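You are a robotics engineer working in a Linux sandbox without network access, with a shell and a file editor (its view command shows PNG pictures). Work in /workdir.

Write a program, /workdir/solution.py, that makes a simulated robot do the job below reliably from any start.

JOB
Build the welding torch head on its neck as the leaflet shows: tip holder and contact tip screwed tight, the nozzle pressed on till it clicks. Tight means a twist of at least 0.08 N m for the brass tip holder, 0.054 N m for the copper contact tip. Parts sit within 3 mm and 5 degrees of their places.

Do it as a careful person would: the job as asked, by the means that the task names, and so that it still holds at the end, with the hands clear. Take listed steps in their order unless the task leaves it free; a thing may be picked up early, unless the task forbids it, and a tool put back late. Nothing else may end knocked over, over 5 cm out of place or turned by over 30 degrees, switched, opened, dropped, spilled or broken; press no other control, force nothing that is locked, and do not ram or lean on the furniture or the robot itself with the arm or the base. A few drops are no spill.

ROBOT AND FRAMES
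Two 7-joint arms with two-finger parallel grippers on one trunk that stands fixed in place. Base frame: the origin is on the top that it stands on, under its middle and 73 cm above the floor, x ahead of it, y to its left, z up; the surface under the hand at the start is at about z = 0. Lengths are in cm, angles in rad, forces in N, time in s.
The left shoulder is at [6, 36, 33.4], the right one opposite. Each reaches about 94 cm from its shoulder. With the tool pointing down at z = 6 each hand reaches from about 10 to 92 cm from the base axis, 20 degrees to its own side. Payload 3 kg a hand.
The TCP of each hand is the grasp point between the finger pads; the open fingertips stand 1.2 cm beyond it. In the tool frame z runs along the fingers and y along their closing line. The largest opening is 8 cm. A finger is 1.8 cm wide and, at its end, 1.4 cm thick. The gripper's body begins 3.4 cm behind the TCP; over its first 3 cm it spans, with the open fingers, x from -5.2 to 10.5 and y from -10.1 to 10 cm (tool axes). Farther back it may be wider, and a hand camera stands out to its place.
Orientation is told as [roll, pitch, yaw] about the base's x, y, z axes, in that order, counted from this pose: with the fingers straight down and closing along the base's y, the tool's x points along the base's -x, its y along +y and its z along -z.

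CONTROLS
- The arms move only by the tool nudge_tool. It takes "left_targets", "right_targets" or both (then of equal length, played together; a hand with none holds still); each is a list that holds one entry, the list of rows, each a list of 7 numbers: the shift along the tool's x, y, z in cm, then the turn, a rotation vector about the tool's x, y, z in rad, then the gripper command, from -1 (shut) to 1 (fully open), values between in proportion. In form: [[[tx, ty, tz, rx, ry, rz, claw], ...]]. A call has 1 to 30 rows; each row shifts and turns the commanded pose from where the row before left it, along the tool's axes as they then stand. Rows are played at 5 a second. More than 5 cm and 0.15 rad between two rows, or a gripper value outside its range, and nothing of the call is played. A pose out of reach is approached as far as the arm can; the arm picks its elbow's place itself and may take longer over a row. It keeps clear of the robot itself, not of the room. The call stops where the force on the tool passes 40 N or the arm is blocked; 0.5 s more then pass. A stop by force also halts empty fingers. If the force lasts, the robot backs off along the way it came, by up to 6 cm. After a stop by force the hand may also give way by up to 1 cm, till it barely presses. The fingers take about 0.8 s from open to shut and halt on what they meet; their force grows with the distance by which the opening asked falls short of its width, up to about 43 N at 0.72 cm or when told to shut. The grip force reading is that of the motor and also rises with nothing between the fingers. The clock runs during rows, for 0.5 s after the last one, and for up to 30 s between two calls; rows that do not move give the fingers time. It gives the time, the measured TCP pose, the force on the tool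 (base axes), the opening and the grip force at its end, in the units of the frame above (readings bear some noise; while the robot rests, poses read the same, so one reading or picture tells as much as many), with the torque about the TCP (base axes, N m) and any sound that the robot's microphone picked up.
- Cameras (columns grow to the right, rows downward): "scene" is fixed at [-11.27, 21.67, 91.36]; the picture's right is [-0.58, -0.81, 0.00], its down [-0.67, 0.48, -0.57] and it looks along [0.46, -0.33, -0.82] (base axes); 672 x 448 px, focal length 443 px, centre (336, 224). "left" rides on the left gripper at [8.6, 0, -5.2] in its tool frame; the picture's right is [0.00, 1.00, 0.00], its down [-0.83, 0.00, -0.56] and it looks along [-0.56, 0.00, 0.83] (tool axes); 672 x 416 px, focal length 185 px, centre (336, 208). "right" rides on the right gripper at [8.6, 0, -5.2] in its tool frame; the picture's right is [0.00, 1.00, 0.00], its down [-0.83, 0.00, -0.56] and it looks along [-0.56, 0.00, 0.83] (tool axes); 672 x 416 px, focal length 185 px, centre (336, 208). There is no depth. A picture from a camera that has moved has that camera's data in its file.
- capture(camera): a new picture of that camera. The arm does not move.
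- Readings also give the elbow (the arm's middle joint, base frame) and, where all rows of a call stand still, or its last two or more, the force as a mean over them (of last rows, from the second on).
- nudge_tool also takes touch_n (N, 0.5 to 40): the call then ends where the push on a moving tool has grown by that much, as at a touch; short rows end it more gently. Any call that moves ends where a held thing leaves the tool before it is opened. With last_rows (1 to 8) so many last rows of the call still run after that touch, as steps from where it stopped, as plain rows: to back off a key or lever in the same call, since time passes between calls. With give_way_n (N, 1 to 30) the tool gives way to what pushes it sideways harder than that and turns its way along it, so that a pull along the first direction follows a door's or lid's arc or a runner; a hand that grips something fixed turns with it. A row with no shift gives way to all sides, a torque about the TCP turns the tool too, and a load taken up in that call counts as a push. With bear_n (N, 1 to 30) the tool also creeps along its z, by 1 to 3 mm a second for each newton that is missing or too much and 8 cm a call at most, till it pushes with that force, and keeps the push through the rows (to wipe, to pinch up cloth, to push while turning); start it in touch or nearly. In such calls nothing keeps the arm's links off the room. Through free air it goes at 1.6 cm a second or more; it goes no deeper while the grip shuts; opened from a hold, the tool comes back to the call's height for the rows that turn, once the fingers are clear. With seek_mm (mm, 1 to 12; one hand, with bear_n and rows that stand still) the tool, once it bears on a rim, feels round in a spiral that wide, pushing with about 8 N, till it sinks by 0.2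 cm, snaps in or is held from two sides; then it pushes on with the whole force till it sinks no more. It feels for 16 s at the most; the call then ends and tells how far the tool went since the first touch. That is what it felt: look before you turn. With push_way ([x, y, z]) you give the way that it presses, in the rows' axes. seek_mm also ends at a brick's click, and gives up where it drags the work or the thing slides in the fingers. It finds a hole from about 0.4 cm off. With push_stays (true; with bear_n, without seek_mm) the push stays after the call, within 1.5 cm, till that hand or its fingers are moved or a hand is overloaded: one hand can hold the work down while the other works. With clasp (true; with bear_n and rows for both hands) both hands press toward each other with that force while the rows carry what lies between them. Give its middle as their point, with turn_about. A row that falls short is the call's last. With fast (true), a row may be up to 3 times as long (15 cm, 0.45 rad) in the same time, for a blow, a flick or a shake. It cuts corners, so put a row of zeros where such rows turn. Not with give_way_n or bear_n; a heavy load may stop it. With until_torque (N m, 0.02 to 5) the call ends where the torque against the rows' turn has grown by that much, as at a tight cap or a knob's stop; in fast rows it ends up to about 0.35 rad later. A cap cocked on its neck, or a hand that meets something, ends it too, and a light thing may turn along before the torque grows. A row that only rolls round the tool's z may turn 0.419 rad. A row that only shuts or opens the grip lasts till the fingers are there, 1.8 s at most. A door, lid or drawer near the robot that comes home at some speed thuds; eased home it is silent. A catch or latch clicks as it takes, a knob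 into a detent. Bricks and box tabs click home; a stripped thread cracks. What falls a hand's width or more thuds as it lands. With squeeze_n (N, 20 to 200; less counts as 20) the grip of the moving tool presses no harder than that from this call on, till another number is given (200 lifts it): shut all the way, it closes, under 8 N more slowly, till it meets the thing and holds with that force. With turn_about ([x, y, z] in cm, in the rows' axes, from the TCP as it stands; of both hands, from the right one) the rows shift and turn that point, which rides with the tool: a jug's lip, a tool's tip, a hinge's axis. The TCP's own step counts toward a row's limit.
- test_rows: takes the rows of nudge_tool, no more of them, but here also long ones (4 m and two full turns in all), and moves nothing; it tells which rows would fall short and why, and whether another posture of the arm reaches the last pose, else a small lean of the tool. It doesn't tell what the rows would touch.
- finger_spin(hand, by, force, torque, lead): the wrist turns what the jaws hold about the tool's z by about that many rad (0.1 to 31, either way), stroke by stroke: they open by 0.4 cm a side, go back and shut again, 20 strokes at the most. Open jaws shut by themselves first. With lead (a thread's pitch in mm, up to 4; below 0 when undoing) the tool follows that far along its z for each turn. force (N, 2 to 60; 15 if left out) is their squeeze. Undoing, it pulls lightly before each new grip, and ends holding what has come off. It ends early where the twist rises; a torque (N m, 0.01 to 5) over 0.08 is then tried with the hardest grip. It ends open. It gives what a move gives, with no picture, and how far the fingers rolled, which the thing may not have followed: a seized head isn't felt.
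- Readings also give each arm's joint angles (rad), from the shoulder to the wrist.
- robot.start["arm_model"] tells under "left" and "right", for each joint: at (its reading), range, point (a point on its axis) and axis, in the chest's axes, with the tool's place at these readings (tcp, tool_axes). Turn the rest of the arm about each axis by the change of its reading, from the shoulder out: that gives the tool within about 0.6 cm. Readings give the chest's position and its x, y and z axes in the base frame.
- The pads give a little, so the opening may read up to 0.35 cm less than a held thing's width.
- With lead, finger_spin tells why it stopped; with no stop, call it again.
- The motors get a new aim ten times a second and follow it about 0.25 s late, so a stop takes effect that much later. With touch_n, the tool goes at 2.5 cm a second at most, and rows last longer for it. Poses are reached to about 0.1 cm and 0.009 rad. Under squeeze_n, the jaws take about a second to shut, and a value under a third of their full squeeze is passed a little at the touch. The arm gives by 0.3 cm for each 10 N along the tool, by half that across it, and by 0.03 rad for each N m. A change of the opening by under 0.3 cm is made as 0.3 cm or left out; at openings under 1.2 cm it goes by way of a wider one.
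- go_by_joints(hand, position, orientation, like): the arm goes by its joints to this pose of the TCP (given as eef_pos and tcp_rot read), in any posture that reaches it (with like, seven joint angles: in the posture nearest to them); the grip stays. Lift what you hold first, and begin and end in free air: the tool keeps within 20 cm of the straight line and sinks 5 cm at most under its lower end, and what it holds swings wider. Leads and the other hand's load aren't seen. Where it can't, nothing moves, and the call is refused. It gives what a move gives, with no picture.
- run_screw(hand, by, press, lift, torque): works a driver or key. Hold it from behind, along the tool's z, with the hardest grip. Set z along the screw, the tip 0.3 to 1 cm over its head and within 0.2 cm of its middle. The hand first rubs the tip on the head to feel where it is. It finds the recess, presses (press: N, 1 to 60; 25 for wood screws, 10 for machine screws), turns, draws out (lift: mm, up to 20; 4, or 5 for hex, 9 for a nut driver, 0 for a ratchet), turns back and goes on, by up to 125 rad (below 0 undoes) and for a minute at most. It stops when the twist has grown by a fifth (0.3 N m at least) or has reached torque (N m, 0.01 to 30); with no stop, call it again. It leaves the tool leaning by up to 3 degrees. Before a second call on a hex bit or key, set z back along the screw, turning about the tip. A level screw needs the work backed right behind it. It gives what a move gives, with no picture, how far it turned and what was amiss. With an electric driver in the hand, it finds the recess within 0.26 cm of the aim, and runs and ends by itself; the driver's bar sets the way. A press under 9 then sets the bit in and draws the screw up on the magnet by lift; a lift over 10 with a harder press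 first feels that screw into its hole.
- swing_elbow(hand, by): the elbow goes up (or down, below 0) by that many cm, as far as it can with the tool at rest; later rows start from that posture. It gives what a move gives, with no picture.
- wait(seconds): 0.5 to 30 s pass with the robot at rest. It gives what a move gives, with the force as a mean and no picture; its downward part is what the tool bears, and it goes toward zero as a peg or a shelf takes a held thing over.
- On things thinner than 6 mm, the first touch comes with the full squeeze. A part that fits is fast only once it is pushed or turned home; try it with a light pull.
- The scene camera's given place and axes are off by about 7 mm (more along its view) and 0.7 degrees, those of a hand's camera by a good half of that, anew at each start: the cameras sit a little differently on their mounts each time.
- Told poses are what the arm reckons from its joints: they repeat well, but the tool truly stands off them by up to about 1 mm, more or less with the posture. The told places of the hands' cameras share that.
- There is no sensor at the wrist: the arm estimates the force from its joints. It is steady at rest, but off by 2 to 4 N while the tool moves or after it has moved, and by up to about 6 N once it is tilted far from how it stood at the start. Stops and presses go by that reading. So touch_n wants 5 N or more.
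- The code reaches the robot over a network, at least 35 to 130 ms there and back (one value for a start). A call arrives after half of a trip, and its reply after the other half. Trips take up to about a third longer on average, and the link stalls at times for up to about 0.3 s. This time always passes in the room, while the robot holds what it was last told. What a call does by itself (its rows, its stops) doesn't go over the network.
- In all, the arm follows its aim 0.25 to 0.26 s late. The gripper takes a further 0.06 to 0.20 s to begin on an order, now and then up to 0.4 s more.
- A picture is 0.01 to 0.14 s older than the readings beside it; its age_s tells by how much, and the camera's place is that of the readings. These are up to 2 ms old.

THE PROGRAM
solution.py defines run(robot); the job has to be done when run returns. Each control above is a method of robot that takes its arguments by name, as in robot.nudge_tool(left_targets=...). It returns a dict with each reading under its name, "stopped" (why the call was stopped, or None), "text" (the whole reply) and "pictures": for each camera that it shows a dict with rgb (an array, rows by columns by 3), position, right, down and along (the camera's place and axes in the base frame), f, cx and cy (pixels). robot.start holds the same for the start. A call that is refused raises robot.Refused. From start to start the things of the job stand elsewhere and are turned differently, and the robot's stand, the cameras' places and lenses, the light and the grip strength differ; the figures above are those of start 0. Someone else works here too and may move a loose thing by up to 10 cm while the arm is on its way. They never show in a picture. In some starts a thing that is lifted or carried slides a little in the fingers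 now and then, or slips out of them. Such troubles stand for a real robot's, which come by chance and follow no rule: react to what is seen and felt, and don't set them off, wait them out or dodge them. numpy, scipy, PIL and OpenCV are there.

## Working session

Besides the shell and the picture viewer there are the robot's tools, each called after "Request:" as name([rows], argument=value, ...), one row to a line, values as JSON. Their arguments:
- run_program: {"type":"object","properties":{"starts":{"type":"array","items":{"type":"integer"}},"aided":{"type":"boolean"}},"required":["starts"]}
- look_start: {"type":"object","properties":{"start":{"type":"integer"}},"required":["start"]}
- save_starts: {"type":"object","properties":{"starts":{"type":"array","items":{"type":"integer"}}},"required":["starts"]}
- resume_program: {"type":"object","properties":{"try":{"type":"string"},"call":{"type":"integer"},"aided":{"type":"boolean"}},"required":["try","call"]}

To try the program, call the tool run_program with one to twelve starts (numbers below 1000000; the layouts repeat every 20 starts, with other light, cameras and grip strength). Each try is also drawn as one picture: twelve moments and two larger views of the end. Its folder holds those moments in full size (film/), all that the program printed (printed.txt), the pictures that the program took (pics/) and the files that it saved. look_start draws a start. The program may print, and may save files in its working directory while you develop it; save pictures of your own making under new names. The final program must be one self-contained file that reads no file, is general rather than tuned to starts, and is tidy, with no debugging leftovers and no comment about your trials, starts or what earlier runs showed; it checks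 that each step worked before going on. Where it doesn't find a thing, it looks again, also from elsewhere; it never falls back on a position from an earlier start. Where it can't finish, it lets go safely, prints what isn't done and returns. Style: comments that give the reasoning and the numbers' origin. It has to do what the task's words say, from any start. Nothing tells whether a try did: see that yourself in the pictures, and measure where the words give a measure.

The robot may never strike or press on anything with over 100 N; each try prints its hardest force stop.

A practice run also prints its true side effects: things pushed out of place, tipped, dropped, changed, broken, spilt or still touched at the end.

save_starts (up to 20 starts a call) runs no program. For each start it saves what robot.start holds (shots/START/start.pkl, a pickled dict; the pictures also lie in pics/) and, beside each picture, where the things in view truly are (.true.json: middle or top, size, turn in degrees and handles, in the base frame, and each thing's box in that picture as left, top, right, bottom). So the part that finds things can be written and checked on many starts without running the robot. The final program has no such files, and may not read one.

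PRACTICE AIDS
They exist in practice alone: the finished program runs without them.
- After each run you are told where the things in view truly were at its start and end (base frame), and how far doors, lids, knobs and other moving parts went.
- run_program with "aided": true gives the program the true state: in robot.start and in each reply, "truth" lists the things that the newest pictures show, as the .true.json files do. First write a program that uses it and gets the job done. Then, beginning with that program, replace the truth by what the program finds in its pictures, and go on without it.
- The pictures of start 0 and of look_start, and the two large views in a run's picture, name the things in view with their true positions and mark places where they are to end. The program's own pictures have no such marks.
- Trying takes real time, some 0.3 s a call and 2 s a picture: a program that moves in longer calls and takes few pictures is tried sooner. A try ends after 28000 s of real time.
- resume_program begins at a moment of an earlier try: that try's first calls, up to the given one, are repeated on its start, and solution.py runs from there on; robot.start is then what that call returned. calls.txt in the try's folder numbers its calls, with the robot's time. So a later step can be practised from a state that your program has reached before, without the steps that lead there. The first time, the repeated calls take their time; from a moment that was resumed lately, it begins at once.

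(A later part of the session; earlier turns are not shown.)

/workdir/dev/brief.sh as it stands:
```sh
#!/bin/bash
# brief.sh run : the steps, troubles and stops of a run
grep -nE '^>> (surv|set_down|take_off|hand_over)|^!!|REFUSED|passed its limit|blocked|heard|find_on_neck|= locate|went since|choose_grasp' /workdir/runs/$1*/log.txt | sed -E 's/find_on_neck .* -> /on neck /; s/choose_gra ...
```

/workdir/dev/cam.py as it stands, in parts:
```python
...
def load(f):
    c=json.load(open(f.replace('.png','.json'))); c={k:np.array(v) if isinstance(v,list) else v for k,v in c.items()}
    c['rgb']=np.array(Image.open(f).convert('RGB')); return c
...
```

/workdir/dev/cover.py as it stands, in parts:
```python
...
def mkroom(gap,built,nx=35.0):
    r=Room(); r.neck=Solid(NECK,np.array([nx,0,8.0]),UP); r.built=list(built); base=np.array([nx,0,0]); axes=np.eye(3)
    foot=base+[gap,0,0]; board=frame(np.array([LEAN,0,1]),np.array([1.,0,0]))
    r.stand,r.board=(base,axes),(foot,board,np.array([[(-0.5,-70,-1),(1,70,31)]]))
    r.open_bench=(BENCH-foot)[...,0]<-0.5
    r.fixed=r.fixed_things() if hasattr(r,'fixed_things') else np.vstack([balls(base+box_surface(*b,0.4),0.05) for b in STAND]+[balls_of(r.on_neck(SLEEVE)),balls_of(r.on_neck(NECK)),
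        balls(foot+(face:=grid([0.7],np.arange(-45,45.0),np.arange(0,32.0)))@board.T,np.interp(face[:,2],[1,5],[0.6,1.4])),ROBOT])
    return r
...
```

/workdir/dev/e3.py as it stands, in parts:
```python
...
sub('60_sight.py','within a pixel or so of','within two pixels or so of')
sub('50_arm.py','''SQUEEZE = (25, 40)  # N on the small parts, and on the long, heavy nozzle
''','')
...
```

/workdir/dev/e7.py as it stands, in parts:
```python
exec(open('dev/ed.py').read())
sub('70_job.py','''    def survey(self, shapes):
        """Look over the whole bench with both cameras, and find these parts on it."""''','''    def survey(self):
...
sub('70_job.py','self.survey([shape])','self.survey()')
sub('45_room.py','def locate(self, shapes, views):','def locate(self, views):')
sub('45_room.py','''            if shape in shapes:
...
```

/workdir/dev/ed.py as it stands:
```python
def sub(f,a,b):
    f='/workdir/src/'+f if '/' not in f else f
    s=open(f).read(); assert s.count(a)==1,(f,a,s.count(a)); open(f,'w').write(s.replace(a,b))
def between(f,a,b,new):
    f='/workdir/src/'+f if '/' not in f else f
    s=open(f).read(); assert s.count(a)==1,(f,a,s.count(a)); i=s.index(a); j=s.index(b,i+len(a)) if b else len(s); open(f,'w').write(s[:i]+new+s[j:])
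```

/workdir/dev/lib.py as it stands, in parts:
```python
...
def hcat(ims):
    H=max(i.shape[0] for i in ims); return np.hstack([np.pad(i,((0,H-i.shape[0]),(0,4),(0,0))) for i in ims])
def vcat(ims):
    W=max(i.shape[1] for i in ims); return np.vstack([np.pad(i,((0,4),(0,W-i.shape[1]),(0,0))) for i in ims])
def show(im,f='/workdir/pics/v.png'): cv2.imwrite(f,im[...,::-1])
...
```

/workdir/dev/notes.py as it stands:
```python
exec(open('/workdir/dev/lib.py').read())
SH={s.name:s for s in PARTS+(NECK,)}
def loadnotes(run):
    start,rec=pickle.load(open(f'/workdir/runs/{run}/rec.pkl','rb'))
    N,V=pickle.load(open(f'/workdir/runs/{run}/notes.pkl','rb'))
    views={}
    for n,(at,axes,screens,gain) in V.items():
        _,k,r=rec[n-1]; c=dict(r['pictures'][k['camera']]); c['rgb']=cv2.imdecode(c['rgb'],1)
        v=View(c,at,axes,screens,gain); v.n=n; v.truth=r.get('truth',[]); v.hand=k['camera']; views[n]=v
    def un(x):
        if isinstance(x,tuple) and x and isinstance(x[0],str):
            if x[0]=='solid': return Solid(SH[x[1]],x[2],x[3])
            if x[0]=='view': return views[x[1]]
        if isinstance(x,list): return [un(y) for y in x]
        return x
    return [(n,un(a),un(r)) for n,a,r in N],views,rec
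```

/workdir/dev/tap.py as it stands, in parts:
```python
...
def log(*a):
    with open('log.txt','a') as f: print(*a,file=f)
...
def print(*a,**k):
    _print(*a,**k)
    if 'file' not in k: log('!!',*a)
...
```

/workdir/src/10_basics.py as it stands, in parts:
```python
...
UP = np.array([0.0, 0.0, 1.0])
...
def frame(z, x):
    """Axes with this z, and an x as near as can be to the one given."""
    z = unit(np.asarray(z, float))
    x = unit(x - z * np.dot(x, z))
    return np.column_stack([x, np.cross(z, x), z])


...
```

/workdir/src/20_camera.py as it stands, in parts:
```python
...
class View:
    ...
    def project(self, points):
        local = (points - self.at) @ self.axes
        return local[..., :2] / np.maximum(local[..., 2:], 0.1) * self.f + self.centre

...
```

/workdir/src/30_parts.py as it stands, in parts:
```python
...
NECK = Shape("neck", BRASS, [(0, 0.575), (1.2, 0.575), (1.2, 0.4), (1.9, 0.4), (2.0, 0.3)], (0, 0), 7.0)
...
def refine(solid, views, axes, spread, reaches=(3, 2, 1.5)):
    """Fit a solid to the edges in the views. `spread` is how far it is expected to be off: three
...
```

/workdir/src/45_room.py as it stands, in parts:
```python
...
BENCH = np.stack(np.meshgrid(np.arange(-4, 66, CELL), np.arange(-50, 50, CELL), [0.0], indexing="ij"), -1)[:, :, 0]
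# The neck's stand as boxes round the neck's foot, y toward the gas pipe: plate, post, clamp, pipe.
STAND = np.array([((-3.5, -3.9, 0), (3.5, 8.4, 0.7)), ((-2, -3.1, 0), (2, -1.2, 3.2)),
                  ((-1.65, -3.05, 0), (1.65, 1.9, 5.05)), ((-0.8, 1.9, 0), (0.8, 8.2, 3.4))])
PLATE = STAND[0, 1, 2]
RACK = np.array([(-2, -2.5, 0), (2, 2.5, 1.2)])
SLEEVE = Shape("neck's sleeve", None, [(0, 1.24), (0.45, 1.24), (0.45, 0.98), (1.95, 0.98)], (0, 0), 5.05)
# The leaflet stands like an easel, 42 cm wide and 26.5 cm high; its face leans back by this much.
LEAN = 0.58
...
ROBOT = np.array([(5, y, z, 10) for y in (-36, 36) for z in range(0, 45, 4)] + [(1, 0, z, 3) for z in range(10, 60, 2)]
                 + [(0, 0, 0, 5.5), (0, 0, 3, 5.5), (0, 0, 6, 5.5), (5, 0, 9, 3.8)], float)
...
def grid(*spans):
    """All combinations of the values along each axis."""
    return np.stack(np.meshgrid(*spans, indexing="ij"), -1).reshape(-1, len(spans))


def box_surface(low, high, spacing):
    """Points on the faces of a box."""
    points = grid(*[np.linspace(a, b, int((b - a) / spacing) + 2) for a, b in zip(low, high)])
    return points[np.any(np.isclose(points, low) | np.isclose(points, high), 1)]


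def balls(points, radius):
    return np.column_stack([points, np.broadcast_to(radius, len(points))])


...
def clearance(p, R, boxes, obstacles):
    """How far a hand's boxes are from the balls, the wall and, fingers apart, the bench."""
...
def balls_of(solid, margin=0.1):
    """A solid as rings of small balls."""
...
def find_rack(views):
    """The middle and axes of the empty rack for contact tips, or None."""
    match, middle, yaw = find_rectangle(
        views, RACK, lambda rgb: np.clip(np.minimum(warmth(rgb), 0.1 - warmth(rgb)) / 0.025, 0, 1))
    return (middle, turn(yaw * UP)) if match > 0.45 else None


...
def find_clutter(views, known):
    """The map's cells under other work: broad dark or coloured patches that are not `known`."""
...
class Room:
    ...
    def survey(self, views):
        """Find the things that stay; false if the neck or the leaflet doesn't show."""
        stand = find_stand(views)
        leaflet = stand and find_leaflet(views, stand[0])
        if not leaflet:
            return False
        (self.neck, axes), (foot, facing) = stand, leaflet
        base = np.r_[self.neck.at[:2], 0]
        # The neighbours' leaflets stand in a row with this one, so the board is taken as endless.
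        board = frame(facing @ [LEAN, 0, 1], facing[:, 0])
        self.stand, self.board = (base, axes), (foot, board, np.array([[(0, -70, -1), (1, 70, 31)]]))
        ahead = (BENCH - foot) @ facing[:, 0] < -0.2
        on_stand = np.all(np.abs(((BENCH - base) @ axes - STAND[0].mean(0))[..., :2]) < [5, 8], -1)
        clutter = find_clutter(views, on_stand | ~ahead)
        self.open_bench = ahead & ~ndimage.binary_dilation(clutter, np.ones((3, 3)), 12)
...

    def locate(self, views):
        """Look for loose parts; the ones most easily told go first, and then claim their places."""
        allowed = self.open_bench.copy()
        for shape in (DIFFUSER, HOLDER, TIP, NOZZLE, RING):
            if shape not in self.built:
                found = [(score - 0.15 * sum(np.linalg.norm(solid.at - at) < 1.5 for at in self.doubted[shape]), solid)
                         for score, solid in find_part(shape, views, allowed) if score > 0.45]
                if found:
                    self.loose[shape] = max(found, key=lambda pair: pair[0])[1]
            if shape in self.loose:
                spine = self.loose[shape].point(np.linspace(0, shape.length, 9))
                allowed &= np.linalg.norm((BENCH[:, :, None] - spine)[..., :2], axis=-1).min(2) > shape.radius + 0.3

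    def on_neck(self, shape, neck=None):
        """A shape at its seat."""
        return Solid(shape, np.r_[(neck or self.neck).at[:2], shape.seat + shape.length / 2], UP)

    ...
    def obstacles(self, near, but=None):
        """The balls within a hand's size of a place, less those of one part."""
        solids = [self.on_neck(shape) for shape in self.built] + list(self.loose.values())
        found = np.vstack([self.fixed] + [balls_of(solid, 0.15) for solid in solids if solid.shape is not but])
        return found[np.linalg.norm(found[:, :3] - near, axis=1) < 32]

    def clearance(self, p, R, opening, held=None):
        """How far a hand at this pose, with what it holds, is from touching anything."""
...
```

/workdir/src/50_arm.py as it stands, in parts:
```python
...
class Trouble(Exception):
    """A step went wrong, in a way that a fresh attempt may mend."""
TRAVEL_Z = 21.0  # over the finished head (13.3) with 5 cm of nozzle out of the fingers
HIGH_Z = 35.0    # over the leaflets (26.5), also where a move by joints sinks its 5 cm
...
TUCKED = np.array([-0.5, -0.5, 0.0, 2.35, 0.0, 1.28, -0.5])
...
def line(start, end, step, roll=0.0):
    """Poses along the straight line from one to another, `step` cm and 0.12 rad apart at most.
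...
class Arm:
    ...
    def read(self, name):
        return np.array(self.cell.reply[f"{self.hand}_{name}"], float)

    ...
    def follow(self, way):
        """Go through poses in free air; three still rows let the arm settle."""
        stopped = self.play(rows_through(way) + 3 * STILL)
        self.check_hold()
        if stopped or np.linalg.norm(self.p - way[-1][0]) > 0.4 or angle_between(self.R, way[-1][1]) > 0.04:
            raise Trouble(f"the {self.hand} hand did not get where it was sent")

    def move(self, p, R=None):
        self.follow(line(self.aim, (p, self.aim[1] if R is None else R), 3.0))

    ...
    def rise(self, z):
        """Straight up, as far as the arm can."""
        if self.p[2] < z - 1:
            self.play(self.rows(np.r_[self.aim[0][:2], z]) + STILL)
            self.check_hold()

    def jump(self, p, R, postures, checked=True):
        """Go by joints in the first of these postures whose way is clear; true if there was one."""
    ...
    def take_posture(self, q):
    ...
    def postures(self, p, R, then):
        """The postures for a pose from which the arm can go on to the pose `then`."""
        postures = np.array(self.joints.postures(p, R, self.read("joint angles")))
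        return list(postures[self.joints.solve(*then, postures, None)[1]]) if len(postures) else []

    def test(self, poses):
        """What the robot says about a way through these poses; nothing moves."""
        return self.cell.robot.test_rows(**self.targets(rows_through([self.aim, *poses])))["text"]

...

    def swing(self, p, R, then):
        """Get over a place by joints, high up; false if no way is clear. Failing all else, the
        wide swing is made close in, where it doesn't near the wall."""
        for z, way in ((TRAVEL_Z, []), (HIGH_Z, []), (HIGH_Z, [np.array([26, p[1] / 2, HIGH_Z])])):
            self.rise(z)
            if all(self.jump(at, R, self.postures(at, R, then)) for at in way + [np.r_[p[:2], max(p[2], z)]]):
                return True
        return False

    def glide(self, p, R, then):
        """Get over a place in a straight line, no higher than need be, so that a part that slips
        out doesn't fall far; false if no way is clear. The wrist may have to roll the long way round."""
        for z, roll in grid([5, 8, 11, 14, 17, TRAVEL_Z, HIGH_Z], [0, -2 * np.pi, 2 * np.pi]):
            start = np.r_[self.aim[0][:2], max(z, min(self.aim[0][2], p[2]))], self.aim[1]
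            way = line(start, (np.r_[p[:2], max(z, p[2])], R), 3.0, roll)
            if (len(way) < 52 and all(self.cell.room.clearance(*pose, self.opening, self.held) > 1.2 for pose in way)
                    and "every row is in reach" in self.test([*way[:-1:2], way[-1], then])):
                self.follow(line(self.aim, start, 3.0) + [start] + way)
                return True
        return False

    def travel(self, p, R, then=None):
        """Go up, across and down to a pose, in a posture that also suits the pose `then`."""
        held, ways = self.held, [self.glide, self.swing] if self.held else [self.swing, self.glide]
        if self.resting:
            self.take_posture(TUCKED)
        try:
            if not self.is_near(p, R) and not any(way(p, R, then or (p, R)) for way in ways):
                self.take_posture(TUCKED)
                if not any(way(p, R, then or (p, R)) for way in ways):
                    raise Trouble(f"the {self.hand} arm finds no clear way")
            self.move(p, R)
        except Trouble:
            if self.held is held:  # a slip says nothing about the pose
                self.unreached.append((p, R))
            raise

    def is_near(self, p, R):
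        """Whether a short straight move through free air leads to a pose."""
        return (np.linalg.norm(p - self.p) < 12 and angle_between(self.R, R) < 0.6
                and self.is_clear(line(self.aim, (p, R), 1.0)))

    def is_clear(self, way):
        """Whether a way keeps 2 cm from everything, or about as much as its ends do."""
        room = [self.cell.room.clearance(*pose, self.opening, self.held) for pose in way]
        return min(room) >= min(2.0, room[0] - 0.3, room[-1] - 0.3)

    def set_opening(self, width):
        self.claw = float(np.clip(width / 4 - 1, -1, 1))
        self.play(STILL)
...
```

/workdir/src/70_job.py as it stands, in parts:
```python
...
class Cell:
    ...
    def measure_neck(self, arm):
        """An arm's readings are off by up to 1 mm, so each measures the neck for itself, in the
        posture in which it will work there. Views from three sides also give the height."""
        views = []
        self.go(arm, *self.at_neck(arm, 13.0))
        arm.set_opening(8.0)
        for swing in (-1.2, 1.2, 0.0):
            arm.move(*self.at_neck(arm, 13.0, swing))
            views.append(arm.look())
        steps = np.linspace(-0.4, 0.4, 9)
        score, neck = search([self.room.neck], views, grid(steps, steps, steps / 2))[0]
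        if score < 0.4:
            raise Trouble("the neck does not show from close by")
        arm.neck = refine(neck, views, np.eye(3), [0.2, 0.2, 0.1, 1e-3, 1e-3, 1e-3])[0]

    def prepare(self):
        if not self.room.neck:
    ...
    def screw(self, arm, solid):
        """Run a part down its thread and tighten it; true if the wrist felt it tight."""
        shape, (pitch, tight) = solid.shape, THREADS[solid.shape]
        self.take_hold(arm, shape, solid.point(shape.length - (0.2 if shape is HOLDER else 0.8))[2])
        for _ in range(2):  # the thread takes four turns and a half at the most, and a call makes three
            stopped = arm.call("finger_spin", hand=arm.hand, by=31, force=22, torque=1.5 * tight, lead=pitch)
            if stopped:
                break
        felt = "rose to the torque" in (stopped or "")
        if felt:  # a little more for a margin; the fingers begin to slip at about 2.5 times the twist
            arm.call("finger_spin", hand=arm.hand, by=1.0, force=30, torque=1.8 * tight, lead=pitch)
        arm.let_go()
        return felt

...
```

Request:
run_program(starts=[119,105,104,108,101,111], aided=true)

```text
start 119: the program ran to its end; ended at 1112 s after 549 calls; force stops 0; side effects: none; picture: runs/046_start119/film.png
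truly, at the start (base frame, cm): insulator ring middle [21.7, 35.7, 0.6], turned 90.0 degrees; gas diffuser middle [30.9, 13.8, 1.1], turned 46.0 degrees; brass tip holder middle [31.6, 6.8, 0.7], turned -180.0 degrees; copper contact tip middle [38.8, -3.2, 0.5], turned 119.0 degrees; gas nozzle middle [12.9, 5.8, 1.2], turned 30.0 degrees; torch head leaflet middle [58.7, 17.1, 13.3], turned -95.0 degrees; striped capacitor middle [42.0, -16.5, 3.5], turned -90.0 degrees; striped capacitor middle [35.0, -16.5, 3.5], turned 0.0 degrees; contact tip rack middle [26.0, 5.5, 0.6], turned -90.0 degrees; board relay middle [42.5, -22.9, 2.1], turned 0.0 degrees; striped capacitor middle [28.0, -16.5, 3.5], turned -180.0 degrees; pink parts pad middle [35.0, -19.5, 0.6], turned -90.0 degrees; board relay middle [35.5, -22.9, 2.1], turned 0.0 degrees
truly, at the end (base frame, cm): gas nozzle middle [37.0, 12.0, 9.5], turned -62.0 degrees; power board leaflet middle [62.4, -40.0, 13.3], turned -90.0 degrees; grey parts pad middle [35.0, -60.5, 1.1], turned -90.0 degrees; fan housing middle [36.0, -80.5, 2.1], turned -90.0 degrees
Attempt 1: the insulator ring is not where it was seen.
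The torch head is built.

start 105: the program ran to its end; ended at 991 s after 439 calls; force stops 0; side effects: none; picture: runs/046_start105/film.png
truly, at the start (base frame, cm): insulator ring middle [18.1, 2.1, 0.6], turned 102.0 degrees; gas diffuser middle [31.3, 34.5, 1.1], turned -42.0 degrees; brass tip holder middle [24.6, 20.3, 0.7], turned -61.0 degrees; copper contact tip middle [29.6, 16.7, 0.5], turned 170.0 degrees; gas nozzle middle [18.6, 10.3, 1.2], turned 1.0 degrees; torch head leaflet middle [53.4, 20.9, 13.3], turned -92.0 degrees; striped capacitor middle [42.0, -16.5, 3.5], turned -90.0 degrees; striped capacitor middle [35.0, -16.5, 3.5], turned 0.0 degrees; contact tip rack middle [26.0, 5.5, 0.6], turned -90.0 degrees
truly, at the end (base frame, cm): copper contact tip middle [37.0, 12.0, 11.6], turned -156.0 degrees; gas nozzle middle [37.0, 12.0, 9.5], turned -119.0 degrees; power board leaflet middle [62.4, -40.0, 13.3], turned -90.0 degrees; grey parts pad middle [35.0, -60.5, 1.1], turned -90.0 degrees; fan housing middle [36.0, -80.5, 2.1], turned -90.0 degrees
Attempt 1: the right hand did not get where it was sent.
The torch head is built.

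start 104: the program ran to its end; ended at 1487 s after 717 calls; force stops 0; side effects: none; picture: runs/046_start104/film.png
truly, at the start (base frame, cm): insulator ring middle [11.8, 14.5, 0.6], turned -139.0 degrees; gas diffuser middle [23.8, 23.0, 1.1], turned -76.0 degrees; brass tip holder middle [20.2, -21.3, 0.7], turned -152.0 degrees; copper contact tip middle [40.9, 5.7, 0.5], turned 39.0 degrees; gas nozzle middle [34.7, 15.1, 1.2], turned -48.0 degrees; torch head leaflet middle [56.0, 1.5, 13.3], turned -90.0 degrees; striped capacitor middle [37.0, -31.5, 3.5], turned -90.0 degrees; board relay middle [37.5, -37.9, 2.1], turned 0.0 degrees
truly, at the end (base frame, cm): copper contact tip middle [32.0, -3.0, 11.7], turned 58.0 degrees; gas nozzle middle [32.1, -3.0, 9.5], turned -119.0 degrees; power board leaflet middle [57.4, -55.0, 13.3], turned -90.0 degrees
Attempt 1: the left hand did not get where it was sent.
Attempt 2: the left hand did not get where it was sent.
Attempt 3: the tip holder is not where it was seen.
Attempt 4: the tip holder slipped out of the fingers.
Attempt 1: the contact tip slipped out of the fingers.
The torch head is built.

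start 108: the program ran to its end; ended at 1205 s after 575 calls; force stops 0; side effects: none; picture: runs/046_start108/film.png
truly, at the start (base frame, cm): insulator ring middle [36.9, -5.9, 0.6], turned -106.0 degrees; gas diffuser middle [29.0, -22.3, 1.1], turned 38.0 degrees; brass tip holder middle [33.2, -14.2, 0.7], turned 9.0 degrees; copper contact tip middle [20.8, -24.9, 0.5], turned 144.0 degrees; gas nozzle middle [13.2, 1.7, 1.2], turned 147.0 degrees; power board leaflet middle [57.4, -60.0, 13.3], turned -90.0 degrees; board relay middle [37.5, -42.9, 2.1], turned 0.0 degrees; striped capacitor middle [37.0, -36.5, 3.5], turned -90.0 degrees; torch head leaflet middle [53.0, 1.6, 13.3], turned -93.0 degrees; board relay middle [30.5, -42.9, 2.1], turned 0.0 degrees; striped capacitor middle [30.0, -36.5, 3.5], turned 0.0 degrees; pink parts pad middle [30.0, -39.5, 0.6], turned -90.0 degrees; ring choke middle [23.0, -42.9, 2.6], turned 0.0 degrees; striped capacitor middle [23.0, -36.5, 3.5], turned -180.0 degrees
truly, at the end (base frame, cm): copper contact tip middle [32.0, -8.0, 11.7], turned -35.0 degrees; gas nozzle middle [32.0, -8.0, 9.5], turned -119.0 degrees; power board leaflet middle [57.4, -60.0, 13.3], turned -90.0 degrees; board relay middle [37.5, -42.9, 2.1], turned 0.0 degrees
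The torch head is built.

start 101: the program ran to its end; ended at 1326 s after 676 calls; force stops 1, the hardest at 40 N; side effects: none; picture: runs/046_start101/film.png
truly, at the start (base frame, cm): insulator ring middle [15.1, 6.8, 0.6], turned -6.0 degrees; gas diffuser middle [25.4, 4.5, 1.1], turned -72.0 degrees; brass tip holder middle [37.4, -1.3, 0.7], turned 62.0 degrees; copper contact tip middle [16.5, 19.8, 0.5], turned 110.0 degrees; gas nozzle middle [32.3, -17.7, 1.2], turned -12.0 degrees; torch head leaflet middle [54.0, -2.3, 13.3], turned -90.0 degrees; striped capacitor middle [37.0, -31.5, 3.5], turned -90.0 degrees
truly, at the end (base frame, cm): insulator ring middle [32.0, -3.0, 7.6], turned 22.0 degrees; gas diffuser middle [32.0, -3.0, 9.3], turned -43.0 degrees; brass tip holder middle [32.0, -3.0, 9.5], turned 99.0 degrees; copper contact tip middle [32.0, -3.0, 11.7], turned -31.0 degrees; gas nozzle middle [32.0, -3.0, 9.5], turned -52.0 degrees; power board leaflet middle [57.4, -55.0, 13.3], turned -90.0 degrees
Attempt 1: something is in the fingers' way at the tip holder.
Attempt 2: something is in the fingers' way at the tip holder.
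Attempt 3: the tip holder slipped out of the fingers.
Attempt 4: something is in the fingers' way at the tip holder.
The torch head is built.

start 111: the program ran to its end; ended at 1023 s after 480 calls; force stops 0; side effects: none; picture: runs/046_start111/film.png
truly, at the start (base frame, cm): insulator ring middle [12.5, 6.6, 0.6], turned 67.0 degrees; gas diffuser middle [37.0, -9.6, 1.1], turned -136.0 degrees; brass tip holder middle [42.4, 11.4, 0.7], turned 169.0 degrees; copper contact tip middle [32.5, 21.0, 0.5], turned -84.0 degrees; gas nozzle middle [21.1, 6.8, 1.2], turned 135.0 degrees; torch head leaflet middle [58.7, -6.0, 13.3], turned -92.0 degrees; striped capacitor middle [42.0, -26.5, 3.5], turned -90.0 degrees; striped capacitor middle [35.0, -26.5, 3.5], turned 0.0 degrees; board relay middle [42.5, -32.9, 2.1], turned 0.0 degrees; pink parts pad middle [35.0, -29.5, 0.6], turned -90.0 degrees; board relay middle [35.5, -32.9, 2.1], turned 0.0 degrees; striped capacitor middle [28.0, -26.5, 3.5], turned -180.0 degrees; contact tip rack middle [26.0, -4.5, 0.6], turned -90.0 degrees; ring choke middle [28.0, -32.9, 2.6], turned 0.0 degrees; power board leaflet middle [62.4, -50.0, 13.3], turned -90.0 degrees
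truly, at the end (base frame, cm): copper contact tip middle [37.0, 2.0, 11.6], turned -114.0 degrees; gas nozzle middle [37.0, 2.0, 9.5], turned -118.0 degrees; power board leaflet middle [62.4, -50.0, 13.3], turned -90.0 degrees; grey parts pad middle [35.0, -70.5, 1.1], turned -90.0 degrees
The torch head is built.
```

```bash
cd /workdir; cat > dev/why.sh <<'E'
#!/bin/bash
# why.sh run pattern before [after] [partword]
grep -B$3 -A${4:-0} -E "$2" /workdir/runs/$1/log.txt | grep -v "= shows\|wide_bore" | sed -E "s/(capture [a-z]+) .*(${5:-holder} [^ ]+ [^ ]+ [^ ]+).*/\1 \2/; s/settle .* -> /settle /; s/ t [0-9.]+//; s/stopped in row//; s/targets=/n/; s/refit_held .* -> /refit /" | cut -c1-${6:-175}
E
chmod +x dev/why.sh; dev/brief.sh 046_start101 140 | sed -n 4,22p; dev/why.sh 046_start101 "in the fingers' way|passed its|slipped" 7 1
```

```text
144:  = on neck ring@[32.11 -2.98  7.6 ]/[0. 0. 1.] 0.1s
174:  = holder [37.45 -1.39  0.67] right, shift [  0.  10. -29.]
183:!! Attempt 1: something is in the fingers' way at the tip holder.
218:  = holder [37.38 -1.36  0.67] left, shift [ -0.  10. -28.]
227:!! Attempt 2: something is in the fingers' way at the tip holder.
259:  = holder [37.34 -1.33  0.66] left, drag [0. 0. 2.]
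271:>> survey ()
292:  = locate holder[38.1  4.4  0.6] diffuser[25.2  4.5  1.3] tip[16.2 19.8  0.6] nozzle[ 32.3 -17.8   1. ] 18s
319:  = holder [38.36  4.52  0.66] right, shift [   0.   10. -144.]
338:!! Attempt 3: the tip holder slipped out of the fingers.
344:>> survey ()
365:  = locate holder[36.8  4.8  0.6] diffuser[25.1  4.4  1.3] tip[16.2 20.   0.3] nozzle[ 32.3 -17.9   1.2] 17s
395:  = holder [36.99  4.78  0.7 ] right, shift [  -0.    0. -146.]
405:#319 nudge r t 546.4 [36.96, 4.76, 1.92] [0.002, 0.0, -2.564] op 2.45 F [2.7, 0.0, 2.9] targets=12 touch_n=7.0 stopped in row 10 (right 
406:!! Attempt 4: something is in the fingers' way at the tip holder.
444:  = holder [36.92  4.74  0.68] right, shift [ 0. -0. 10.]
463:>> set_down (, right)
500:  = holder [25.97 14.11  0.7 ] right, pass [-0.  0. 89.]
519:>> hand_over (, right)
#146 nudge r [37.88, -1.63, 5.0] [0.003, 0.173, -0.501] op 3.76 F [1.1, -0.1, 1.2] n1 
#147 capture right holder [37.4, -1.3, 0.7]/90
  = settle holder@[37.46 -1.38  0.66]/[ 0.48  0.88 -0.  ] 0.1s
#148 nudge r [37.91, -1.64, 4.5] [0.003, 0.173, -0.501] op 3.76 F [0.7, 0.1, 0.6] n4 
#149 nudge r [37.92, -1.66, 1.78] [0.002, 0.173, -0.501] op 3.5 F [1.5, -0.4, 2.7] n13 touch_n=7.0  12 (right hand): the force on the tool changed by as mu
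!! Attempt 1: something is in the fingers' way at the tip holder.
>> recover ()
--
#178 nudge l [37.82, -1.61, 4.94] [-0.004, 0.173, -0.49] op 3.61 F [0.6, -1.0, -1.1] n1 
#179 capture left holder [37.4, -1.3, 0.7]/90
  = settle holder@[37.37 -1.35  0.62]/[ 0.47  0.88 -0.  ] 0.1s
#180 nudge l [37.83, -1.62, 4.45] [-0.004, 0.173, -0.49] op 3.61 F [0.0, -1.4, 0.0] n4 
#181 nudge l [37.85, -1.59, 1.76] [-0.004, 0.173, -0.49] op 3.61 F [-1.3, -1.3, 0.5] n12 touch_n=7.0  11 (left hand): the force on the tool changed by as muc
!! Attempt 2: something is in the fingers' way at the tip holder.
>> recover ()
--
  = settle holder@[38.35  4.52  0.65]/[0.5  0.86 0.  ] 0.1s
#263 nudge r [38.42, 4.49, 1.43] [0.002, 0.178, -2.51] op 3.36 F [0.4, -0.5, 1.2] n4 
#264 nudge r [38.39, 4.52, 1.44] [0.002, 0.178, -2.519] op 1.29 F [0.9, -0.3, 1.9] n1 squeeze=40 
  = grip holder@[38.35  4.52  0.65]/[0.5  0.86 0.  ] held holder@[-0.18 -0.    0.76]/[ 0.98 -0.    0.18]
#265 nudge r [38.37, 4.57, 4.94] [0.0, 0.178, -2.519] op 0.0 F [0.4, -1.0, -0.9] n3  3 (right hand): the held thing left the tool; the comma
!! Attempt 3: the tip holder slipped out of the fingers.
>> recover ()
--
#315 nudge r [36.96, 4.76, 4.8] [0.002, 0.0, -2.549] op 7.96 F [-0.4, -0.7, 1.0] n9 
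#316 nudge r [36.96, 4.76, 4.79] [0.002, 0.0, -2.549] op 2.45 F [-0.5, -0.7, 0.9] n1 
#317 capture right holder [37.0, 4.8, 0.7]/90
  = settle holder@[36.99  4.77  0.69]/[0.84 0.55 0.  ] 0.1s
#318 nudge r [36.97, 4.76, 4.38] [0.002, 0.0, -2.564] op 2.45 F [1.7, -0.6, 1.4] n4 
#319 nudge r [36.96, 4.76, 1.92] [0.002, 0.0, -2.564] op 2.45 F [2.7, 0.0, 2.9] n12 touch_n=7.0  10 (right hand): the force on the tool passed its limit
!! Attempt 4: something is in the fingers' way at the tip holder.
>> recover ()
```

```bash
cd /workdir; dev/why.sh 046_start105 "did not get" 6 3 nozzle; echo; dev/why.sh 046_start104 "did not get" 6 3; dev/brief.sh 046_start104 140 | sed -n 4,32p
```

```text
#213 test r eve every row is in reach
#214 test r eve every row is in reach
#215 go_by r [41.35, -55.34, 41.83] [-0.003, -0.007, 0.0] op 2.88 F [0.6, -2.2, -2.3] 
#216 go_by r [25.96, 17.32, 35.01] [0.002, -0.001, 0.002] op 2.88 F [1.9, -2.6, -2.7] 
#217 go_by r [30.05, 34.56, 34.95] [-0.003, 0.004, -0.003] op 2.88 F [0.9, -2.5, -2.6] 
#218 nudge r [30.07, 34.54, 33.92] [-0.002, 0.004, -0.003] op 2.88 F [0.0, -1.8, -1.2] n13 
!! Attempt 1: the right hand did not get where it was sent.
>> recover ()
>> fit (, gas diffuser)
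>> inspect (, gas diffuser)

#130 test l lef  1: joint 7 at its end (1 is at the shoulder); short by 4.3 cm and 0.89 rad; another posture of the arm reaches the last pose)
#131 test l lef  1: joint 7 at its end (1 is at the shoulder); short by 2.9 cm and 0.89 rad; another posture of the arm reaches the last pose)
#132 nudge l [20.97, -18.44, 21.04] [0.002, 0.0, 1.265] op 7.99 F [-1.0, -0.6, 0.3] n7 
#133 nudge l [21.03, -18.46, 35.01] [0.002, 0.0, 1.267] op 7.99 F [-1.0, 0.1, 1.3] n6 
#134 go_by l [22.97, -22.22, 35.02] [-0.002, 0.0, -0.307] op 7.99 F [-1.7, 0.6, 0.9] 
#135 nudge l [22.95, -22.23, 31.33] [0.0, 0.002, -0.3] op 7.99 F [0.2, -0.3, 1.6] n12 
!! Attempt 1: the left hand did not get where it was sent.
>> recover ()
>> fit (, tip holder)
>> inspect (, tip holder)
--
#151 test l lef  1: joint 7 at its end (1 is at the shoulder); short by 10.6 cm and 0.89 rad; another posture of the arm reaches the last pose)
#152 test l lef  1: joint 7 at its end (1 is at the shoulder); short by 8.7 cm and 0.89 rad; another posture of the arm reaches the last pose)
#153 nudge l [21.0, -18.45, 20.99] [0.0, -0.002, 1.271] op 7.99 F [-0.1, 0.7, 0.7] n7 
#154 nudge l [20.94, -18.45, 35.04] [0.0, -0.002, 1.271] op 7.99 F [0.1, 0.8, 0.9] n6 
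#155 go_by l [22.95, -22.2, 34.96] [0.002, -0.003, -0.308] op 7.99 F [0.2, -0.5, 0.9] 
#156 nudge l [22.96, -22.22, 31.34] [0.002, -0.003, -0.308] op 7.99 F [0.3, -0.3, 0.4] n8 
!! Attempt 2: the left hand did not get where it was sent.
>> recover ()
>> fit (, tip holder)
>> inspect (, tip holder)
135:  = on neck ring@[32.   -2.97  7.58]/[-0.  0.  1.] 0.2s
161:!! Attempt 1: the left hand did not get where it was sent.
186:!! Attempt 2: the left hand did not get where it was sent.
212:!! Attempt 3: the tip holder is not where it was seen.
217:>> survey ()
238:  = locate holder[ 26.4 -22.7   0.6] diffuser[23.7 23.1  1.2] tip[40.9  5.7  0.4] nozzle[34.7 15.2  1.1] 11s
269:  = holder [ 26.46 -22.67   0.67] left, shift [  0. -10. -54.]
288:>> set_down (, left)
328:  = holder [19.97  5.99  0.66] right, pass [  0.  -0. -88.]
347:>> hand_over (, right)
352:!! Attempt 4: the tip holder slipped out of the fingers.
358:>> survey ()
379:  = locate holder[20.5  2.5  0.6] diffuser[23.8 23.1  1.2] tip[40.9  5.8  0.4] nozzle[34.8 15.2  1.2] 18s
406:  = holder [20.54  2.42  0.64] left, pass [   0.   -0. -134.]
425:>> hand_over (, left)
462:#369 r seek: it sank and  [0.0, -0.01, -0.01]
471:  = on neck holder@[32.09 -2.98  9.95]/[-0.  0.  1.] 0.1s
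486:  = on neck holder@[32.05 -2.97  9.43]/[-0.   -0.01  1.  ] 0.3s
503:  = on neck holder@[32.05 -2.97  9.43]/[-0.   -0.01  1.  ] 0.2s
527:  = diffuser [23.8  23.02  1.09] right, fit [ 0. -0. -0.]
560:  = on neck diffuser@[32.02 -2.96  9.4 ]/[-0.  0.  1.] 0.3s
590:  = tip [40.95  5.7   0.44] right, shift [ 0. -0. 14.]
609:>> set_down (, right)
644:  = tip [20.01  5.91  0.45] right, pass [ 0. -0. 90.]
663:!! Attempt 1: the contact tip slipped out of the fingers.
669:>> survey ()
690:  = locate tip[20.5  2.2  0.6] nozzle[34.7 15.1  1.2] 9s
717:  = tip [20.59  2.17  0.43] left, pass [ 0. -0. 99.]
736:>> hand_over (, left)
```

```bash
cd /workdir; sed -n '340,352p;656,663p' runs/046_start104/log.txt | grep -v "= shows\|wide_bore" | sed -E "s/(capture [a-z]+) .*(holder [^ ]+ [^ ]+ [^ ]+ tip [^ ]+ [^ ]+ [^ ]+).*/\1 \2/; s/settle .* -> /settle /; s/ t [0-9.]+//; s/stopped in row//; s/targets=/n/" | cut -c1-190; grep -h "finge" runs/046_start104/log.txt | grep "^#" | sed -E 's/ t [0-9.]+//; s/\[[^]]*\] op/op/; s/F \[[^]]*\]//' | cut -c1-200
cat > /tmp/v.py <<'E'
exec(open('/workdir/dev/notes.py').read())
N,V,rec=loadnotes('046_start101')
st=pickle.load(open('/workdir/runs/046_start101/state146.pkl','rb')); base,axes=st['room']['stand']; print(base,np.degrees(np.arctan2(axes[1,0],axes[0,0])))
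ns=[n for n in V if 120<n<150 or 300<n<320]; print(ns)
ims=[]
for n in (ns[0],ns[1],147,317):
    v=V[n]; im=cv2.resize(np.clip(v.rgb,0,255).astype('uint8'),None,fx=2,fy=2,interpolation=cv2.INTER_CUBIC)
    for lo,hi in STAND:
        P=box_surface(lo,hi,0.3); e=(np.isclose(P,lo)|np.isclose(P,hi)).sum(1)>=2; P=base+P[e&np.isclose(P[:,2],hi[2])]@axes.T
        for p in v.project(P): cv2.circle(im,tuple((p*2).astype(int)),1,(255,0,0),-1)
    u,w=(v.project(base+[1,2,2])*2).astype(int); u=np.clip(u,320,1024); w=np.clip(w,240,592)
    ims.append(im[w-240:w+240,u-320:u+320])
show(vcat([hcat(ims[:2]),hcat(ims[2:])]))
E
python3 dev/replay.py 046_start101 146; python3 /tmp/v.py
```

```text
  = settle holder@[19.99  5.93  0.66]/[ 0.02 -1.   -0.  ] 0.1s
#279 nudge r [19.94, 6.84, 1.36] [0.0, 0.0, -1.55] op 2.97 F [0.2, 0.1, -0.9] n4 
#280 nudge r [19.93, 6.84, 1.36] [0.0, 0.0, -1.55] op 1.32 F [0.2, 0.1, -0.9] n1 squeeze=40 
  = grip holder@[19.99  5.93  0.66]/[ 0.02 -1.   -0.  ] held holder@[-0.91  0.    0.7 ]/[-1.  0.  0.]
#281 nudge r [20.03, 6.85, 4.84] [0.0, 0.0, -1.55] op 1.32 F [-0.1, 1.1, -1.4] n3 
>> hand_over (, right)
#282 test r rig  6: joint 7 at its end (1 is at the shoulder); short by 1.0 cm and 0.157 rad; another posture of the arm reaches the last pose)
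#283 test r rig  6: joint 7 at its end (1 is at the shoulder); short by 1.1 cm and 0.192 rad; another posture of the arm reaches the last pose)
#284 test r eve every row is in reach
#285 nudge r [22.39, 5.85, 9.13] [-0.049, 0.107, -2.023] op 0.0 F [-2.3, 0.6, -0.2] n30  9 (right hand): the held thing left the tool; the comma
!! Attempt 4: the tip holder slipped out of the fingers.
  = ways [509] ((0.773, tip@[20.05  5.91  0.51]/[-0.01  1.   -0.04]), (0.702, tip@[20.06  5.94  0.52]/[ 0.01 -1.    0.04]))
  = settle tip@[20.03  5.91  0.45]/[-0.02  1.   -0.  ] 0.3s
#520 nudge r [20.04, 4.89, 1.36] [0.002, -0.002, 1.585] op 2.57 F [0.8, -0.3, 1.5] n4 
#521 nudge r [20.04, 4.88, 1.35] [0.002, -0.002, 1.585] op 0.89 F [0.8, -0.2, 1.6] n1 squeeze=40 
  = grip tip@[20.03  5.91  0.45]/[-0.02  1.   -0.  ] held tip@[-1.02 -0.    0.91]/[-1.  0.  0.]
#522 nudge r [20.05, 4.84, 4.85] [0.002, -0.002, 1.585] op 0.0 F [0.0, -0.3, 1.0] n3  3 (right hand): the held thing left the tool; the comma
!! Attempt 1: the contact tip slipped out of the fingers.
#381 finge r [32.03, -2.99, 10.48] op 2.21  by=31 force=22 torque=0.12 lead=1.25  fingers rolled: 20.071 strokes: 7
#382 finge r [32.03, -2.99, 10.21] op 2.24  by=31 force=22 torque=0.12 lead=1.25  fingers rolled: 11.816 strokes: 6
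#394 finge r [32.04, -3.03, 10.24] op 2.32  by=31 force=22 torque=0.12 lead=1.25 the twist at the wrist rose to the torque asked for fingers rolled: 1.361 strokes: 5
#395 finge r [32.02, -3.02, 10.21] op 2.24  by=1.0 force=30 torque=0.14400000000000002 lead=1.25  fingers rolled: 0.995 strokes: 2
#619 finge r [32.01, -2.99, 12.24] op 1.73  by=31 force=22 torque=0.081 lead=1.0  fingers rolled: 20.071 strokes: 7
#620 finge r [32.0, -2.97, 12.13] op 1.65  by=31 force=22 torque=0.081 lead=1.0 the twist at the wrist rose to the torque asked for fingers rolled: 9.529 strokes: 8
#621 finge r [32.0, -2.96, 12.12] op 1.62  by=1.0 force=30 torque=0.0972 lead=1.0 the twist at the wrist rose to the torque asked for fingers rolled: 0.035 strokes: 2
saved 146 call no. 146
[31.859 -3.005  0.   ] 0.0
[121, 128, 135, 142, 147, 303, 310, 317]
```

View /workdir/pics/v.png

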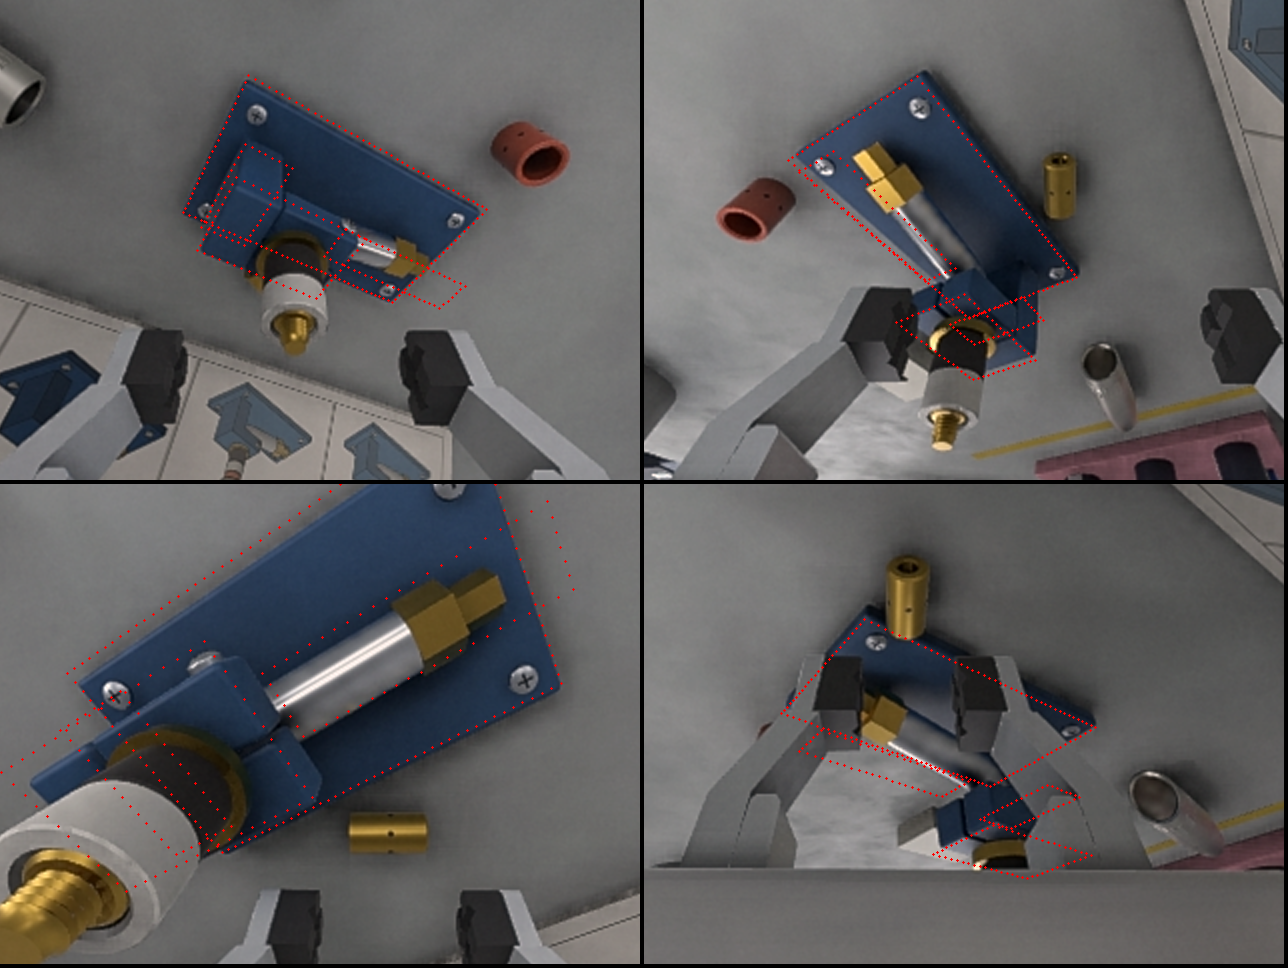

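```bash
cd /workdir; cat > /tmp/e6.py <<'E'
exec(open('/workdir/dev/ed.py').read())
sub('45_room.py','''STAND = np.array([((-3.5, -3.9, 0), (3.5, 8.4, 0.7)), ((-2, -3.1, 0), (2, -1.2, 3.2)),
                  ((-1.65, -3.05, 0), (1.65, 1.9, 5.05)), ((-0.8, 1.9, 0), (0.8, 8.2, 3.4))])
PLATE = STAND[0, 1, 2]
''','''STAND = np.array([((-3.5, -3.9, 0), (3.5, 8.4, 0.7)), ((-2, -3.1, 0), (2, -1.2, 3.2)),
                  ((-1.65, -3.05, 0), (1.65, 1.9, 5.05)), ((-0.8, 1.9, 0), (0.8, 8.2, 3.4))])
PLATE = STAND[0, 1, 2]
SCREWS = np.array([(x, y, 0.55) for x in (-2.7, 2.7) for y in (-3.1, 7.6)])  # the plate's, 0.8 cm across
''')
between('45_room.py','        (self.neck, axes), (foot, facing) = stand, leaflet','    def locate','''        self.place_stand(*stand)
        (base, axes), (foot, facing) = self.stand, leaflet
        # The neighbours' leaflets stand in a row with this one, so the board is taken as endless.
        board = frame(facing @ [LEAN, 0, 1], facing[:, 0])
        self.board = foot, board, np.array([[(0, -70, -1), (1, 70, 31)]])
        ahead = (BENCH - foot) @ facing[:, 0] < -0.2
        on_stand = np.all(np.abs(((BENCH - base) @ axes - STAND[0].mean(0))[..., :2]) < [5, 8], -1)
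        clutter = find_clutter(views, on_stand | ~ahead)
        self.open_bench = ahead & ~ndimage.binary_dilation(clutter, np.ones((3, 3)), 12)
        for x, y, _, radius in ROBOT[ROBOT[:, 2] == 0]:
            self.open_bench &= np.hypot(BENCH[..., 0] - x, BENCH[..., 1] - y) > radius + 1.5
        # The radii are margins for how well each was found; there is none at the leaflet's foot,
        # where a part may lie. Other work stands up to 7 cm high.
        face = grid([0.7], np.arange(-45, 45.0), np.arange(0, 32.0))
        things = [ROBOT, balls(foot + face @ board.T, np.interp(face[:, 2], [1, 5], [0.6, 1.4]))]
        things += [balls(BENCH[::5, ::5][clutter[::5, ::5]] + z * UP, 0.7) for z in (1, 3, 5, 7)]
        rack = find_rack(views)
        if rack:
            self.open_bench &= np.any(np.abs((BENCH - rack[0]) @ rack[1]) > RACK[1] + 0.3, -1)
            things.append(balls(rack[0] + box_surface(*RACK, 0.6) @ rack[1].T, 0.4))
        self.fixed = np.vstack(things)
        return True

    def place_stand(self, neck, axes):
        """With a margin of 0.15 cm, but hardly any on top, where a part may lie."""
        base, margin = np.r_[neck.at[:2], 0], [0.1, 0.1, 0]
        self.neck, self.stand = neck, (base, axes)
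        things = [balls(base + box_surface(low - margin, high + margin, 0.4) @ axes.T, 0.05) for low, high in STAND]
        self.on_stand = np.vstack(things + [balls(base + SCREWS @ axes.T, 0.45), balls_of(self.on_neck(SLEEVE)),
                                            balls_of(self.on_neck(NECK))])

''')
sub('45_room.py','''        found = np.vstack([self.fixed] + [balls_of(solid, 0.15) for solid in solids if solid.shape is not but])''','''        found = np.vstack([self.fixed, self.on_stand]
                          + [balls_of(solid, 0.2) for solid in solids if solid.shape is not but])''')
s=open('/workdir/src/45_room.py').read().replace('self.on_stand = np.vstack(things + [balls(base + SCREWS @ axes.T, 0.45), balls_of(self.on_neck(SLEEVE)),\n                                            balls_of(self.on_neck(NECK))])','things += [balls(base + SCREWS @ axes.T, 0.45), balls_of(self.on_neck(SLEEVE)), balls_of(self.on_neck(NECK))]\n        self.stand_balls = np.vstack(things)').replace('self.on_stand]','self.stand_balls]'); open('/workdir/src/45_room.py','w').write(s)
sub('70_job.py','''        arm.neck = refine(neck, views, np.eye(3), [0.2, 0.2, 0.1, 1e-3, 1e-3, 1e-3])[0]
''','''        arm.neck = refine(neck, views, np.eye(3), [0.2, 0.2, 0.1, 1e-3, 1e-3, 1e-3])[0]
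        self.room.place_stand(arm.neck, self.room.stand[1])  # from high up it was good to 0.2 cm only
''')
sub('70_job.py','for _ in range(2):  # the thread takes four turns and a half at the most, and a call makes three','for _ in range(3):  # the thread takes up to five turns, and a call makes two or three')
between('50_arm.py','    def swing(self','    def is_near','''    def glide(self, p, R, then):
        """Go up, across and down in straight lines, no higher than need be, so that a part that
        slips out doesn't fall far; false if no such way is clear. The wrist may have to roll the
        long way round."""
        for z, roll in grid([5, 8, 11, 14, 17, TRAVEL_Z, HIGH_Z], [0, -2 * np.pi, 2 * np.pi]):
            start = np.r_[self.aim[0][:2], max(z, min(self.aim[0][2], p[2]))], self.aim[1]
            end = np.r_[p[:2], max(z, p[2])], R
            level = line(start, end, 3.0, roll)
            if len(level) < 52 and all(self.cell.room.clearance(*pose, self.opening, self.held) > 1.2 for pose in level):
                if "every row is in reach" in self.test(line(self.aim, start, 7.0) + level[1::3] + line(end, then, 7.0)):
                    # A pose that comes twice is a row at rest, which keeps a corner from being cut.
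                    self.follow(line(self.aim, start, 3.0) + level + line(end, (p, R), 3.0))
                    return True
        return False

    def swing(self, p, R, then):
        """Go by joints to above a pose, and glide down from there; false if no way is clear.

        Failing all else, the swing ends in the open, where it doesn't near the wall, and from
        where the hand can pass under the other arm's shoulder."""
        for over in (np.r_[p[:2], max(p[2], TRAVEL_Z)], np.r_[p[:2], HIGH_Z], np.array([26, p[1] / 2, HIGH_Z])):
            self.rise(over[2])
            if self.jump(over, R, self.postures(over, R, then)) and self.glide(p, R, then):
                return True
        return False

    def travel(self, p, R, then=None):
        """Go to a pose, in a posture that also suits the pose `then`."""
        held, ways = self.held, [self.glide, self.swing] if self.held else [self.swing, self.glide]
        if self.resting:
            self.take_posture(TUCKED)
        try:
            if self.is_near(p, R):
                self.move(p, R)
            elif not any(way(p, R, then or (p, R)) for way in ways):
                self.take_posture(TUCKED)
                if not any(way(p, R, then or (p, R)) for way in ways):
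                    raise Trouble(f"the {self.hand} arm finds no clear way")
        except Trouble:
            if self.held is held:  # a slip says nothing about the pose
                self.unreached.append((p, R))
            raise

''')
sub('/workdir/dev/cover.py',"    r.fixed=r.fixed_things() if hasattr(r,'fixed_things') else np.vstack([balls(base+box_surface(*b,0.4),0.05) for b in STAND]+[balls_of(r.on_neck(SLEEVE)),balls_of(r.on_neck(NECK)),","    r.place_stand(r.neck,axes); r.fixed=np.vstack([")
E
python3 /tmp/e6.py; ./mk.sh dev/tap.py; sed -n '/def follow(self/,/def feel/p' src/50_arm.py; cat dev/restore.py
```

```text
    def follow(self, way):
        """Go through poses in free air; three still rows let the arm settle."""
        stopped = self.play(rows_through(way) + 3 * STILL)
        self.check_hold()
        if stopped or np.linalg.norm(self.p - way[-1][0]) > 0.4 or angle_between(self.R, way[-1][1]) > 0.04:
            raise Trouble(f"the {self.hand} hand did not get where it was sent")

    def move(self, p, R=None):
        self.follow(line(self.aim, (p, self.aim[1] if R is None else R), 3.0))

    def feel(self, p, R=None, force=7.0):
def restore(robot,st):
    SH={s.name:s for s in PARTS+(NECK,)}
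    first=robot.start; robot.start=st['model']; c=Cell(robot); c.reply=dict(st['reply'])
    def un(x):
        if isinstance(x,tuple) and x and isinstance(x[0],str):
            if x[0]=='solid': return Solid(SH[x[1]],x[2],x[3])
            if x[0]=='shape': return SH[x[1]]
            if x[0]=='arm': return c.arms[x[1]=='right']
            if x[0]=='dict': return {un(k):un(v) for k,v in x[1]}
        if isinstance(x,list): return [un(y) for y in x]
        return x
    for a,b in st['cell'].items(): setattr(c,a,un(b))
    for a,b in st['room'].items(): setattr(c.room,a,un(b))
    for m,d in zip(c.arms,st['arms']):
        for a,b in d.items(): setattr(m,a,un(b))
        m.unreached=[]
    return c
```

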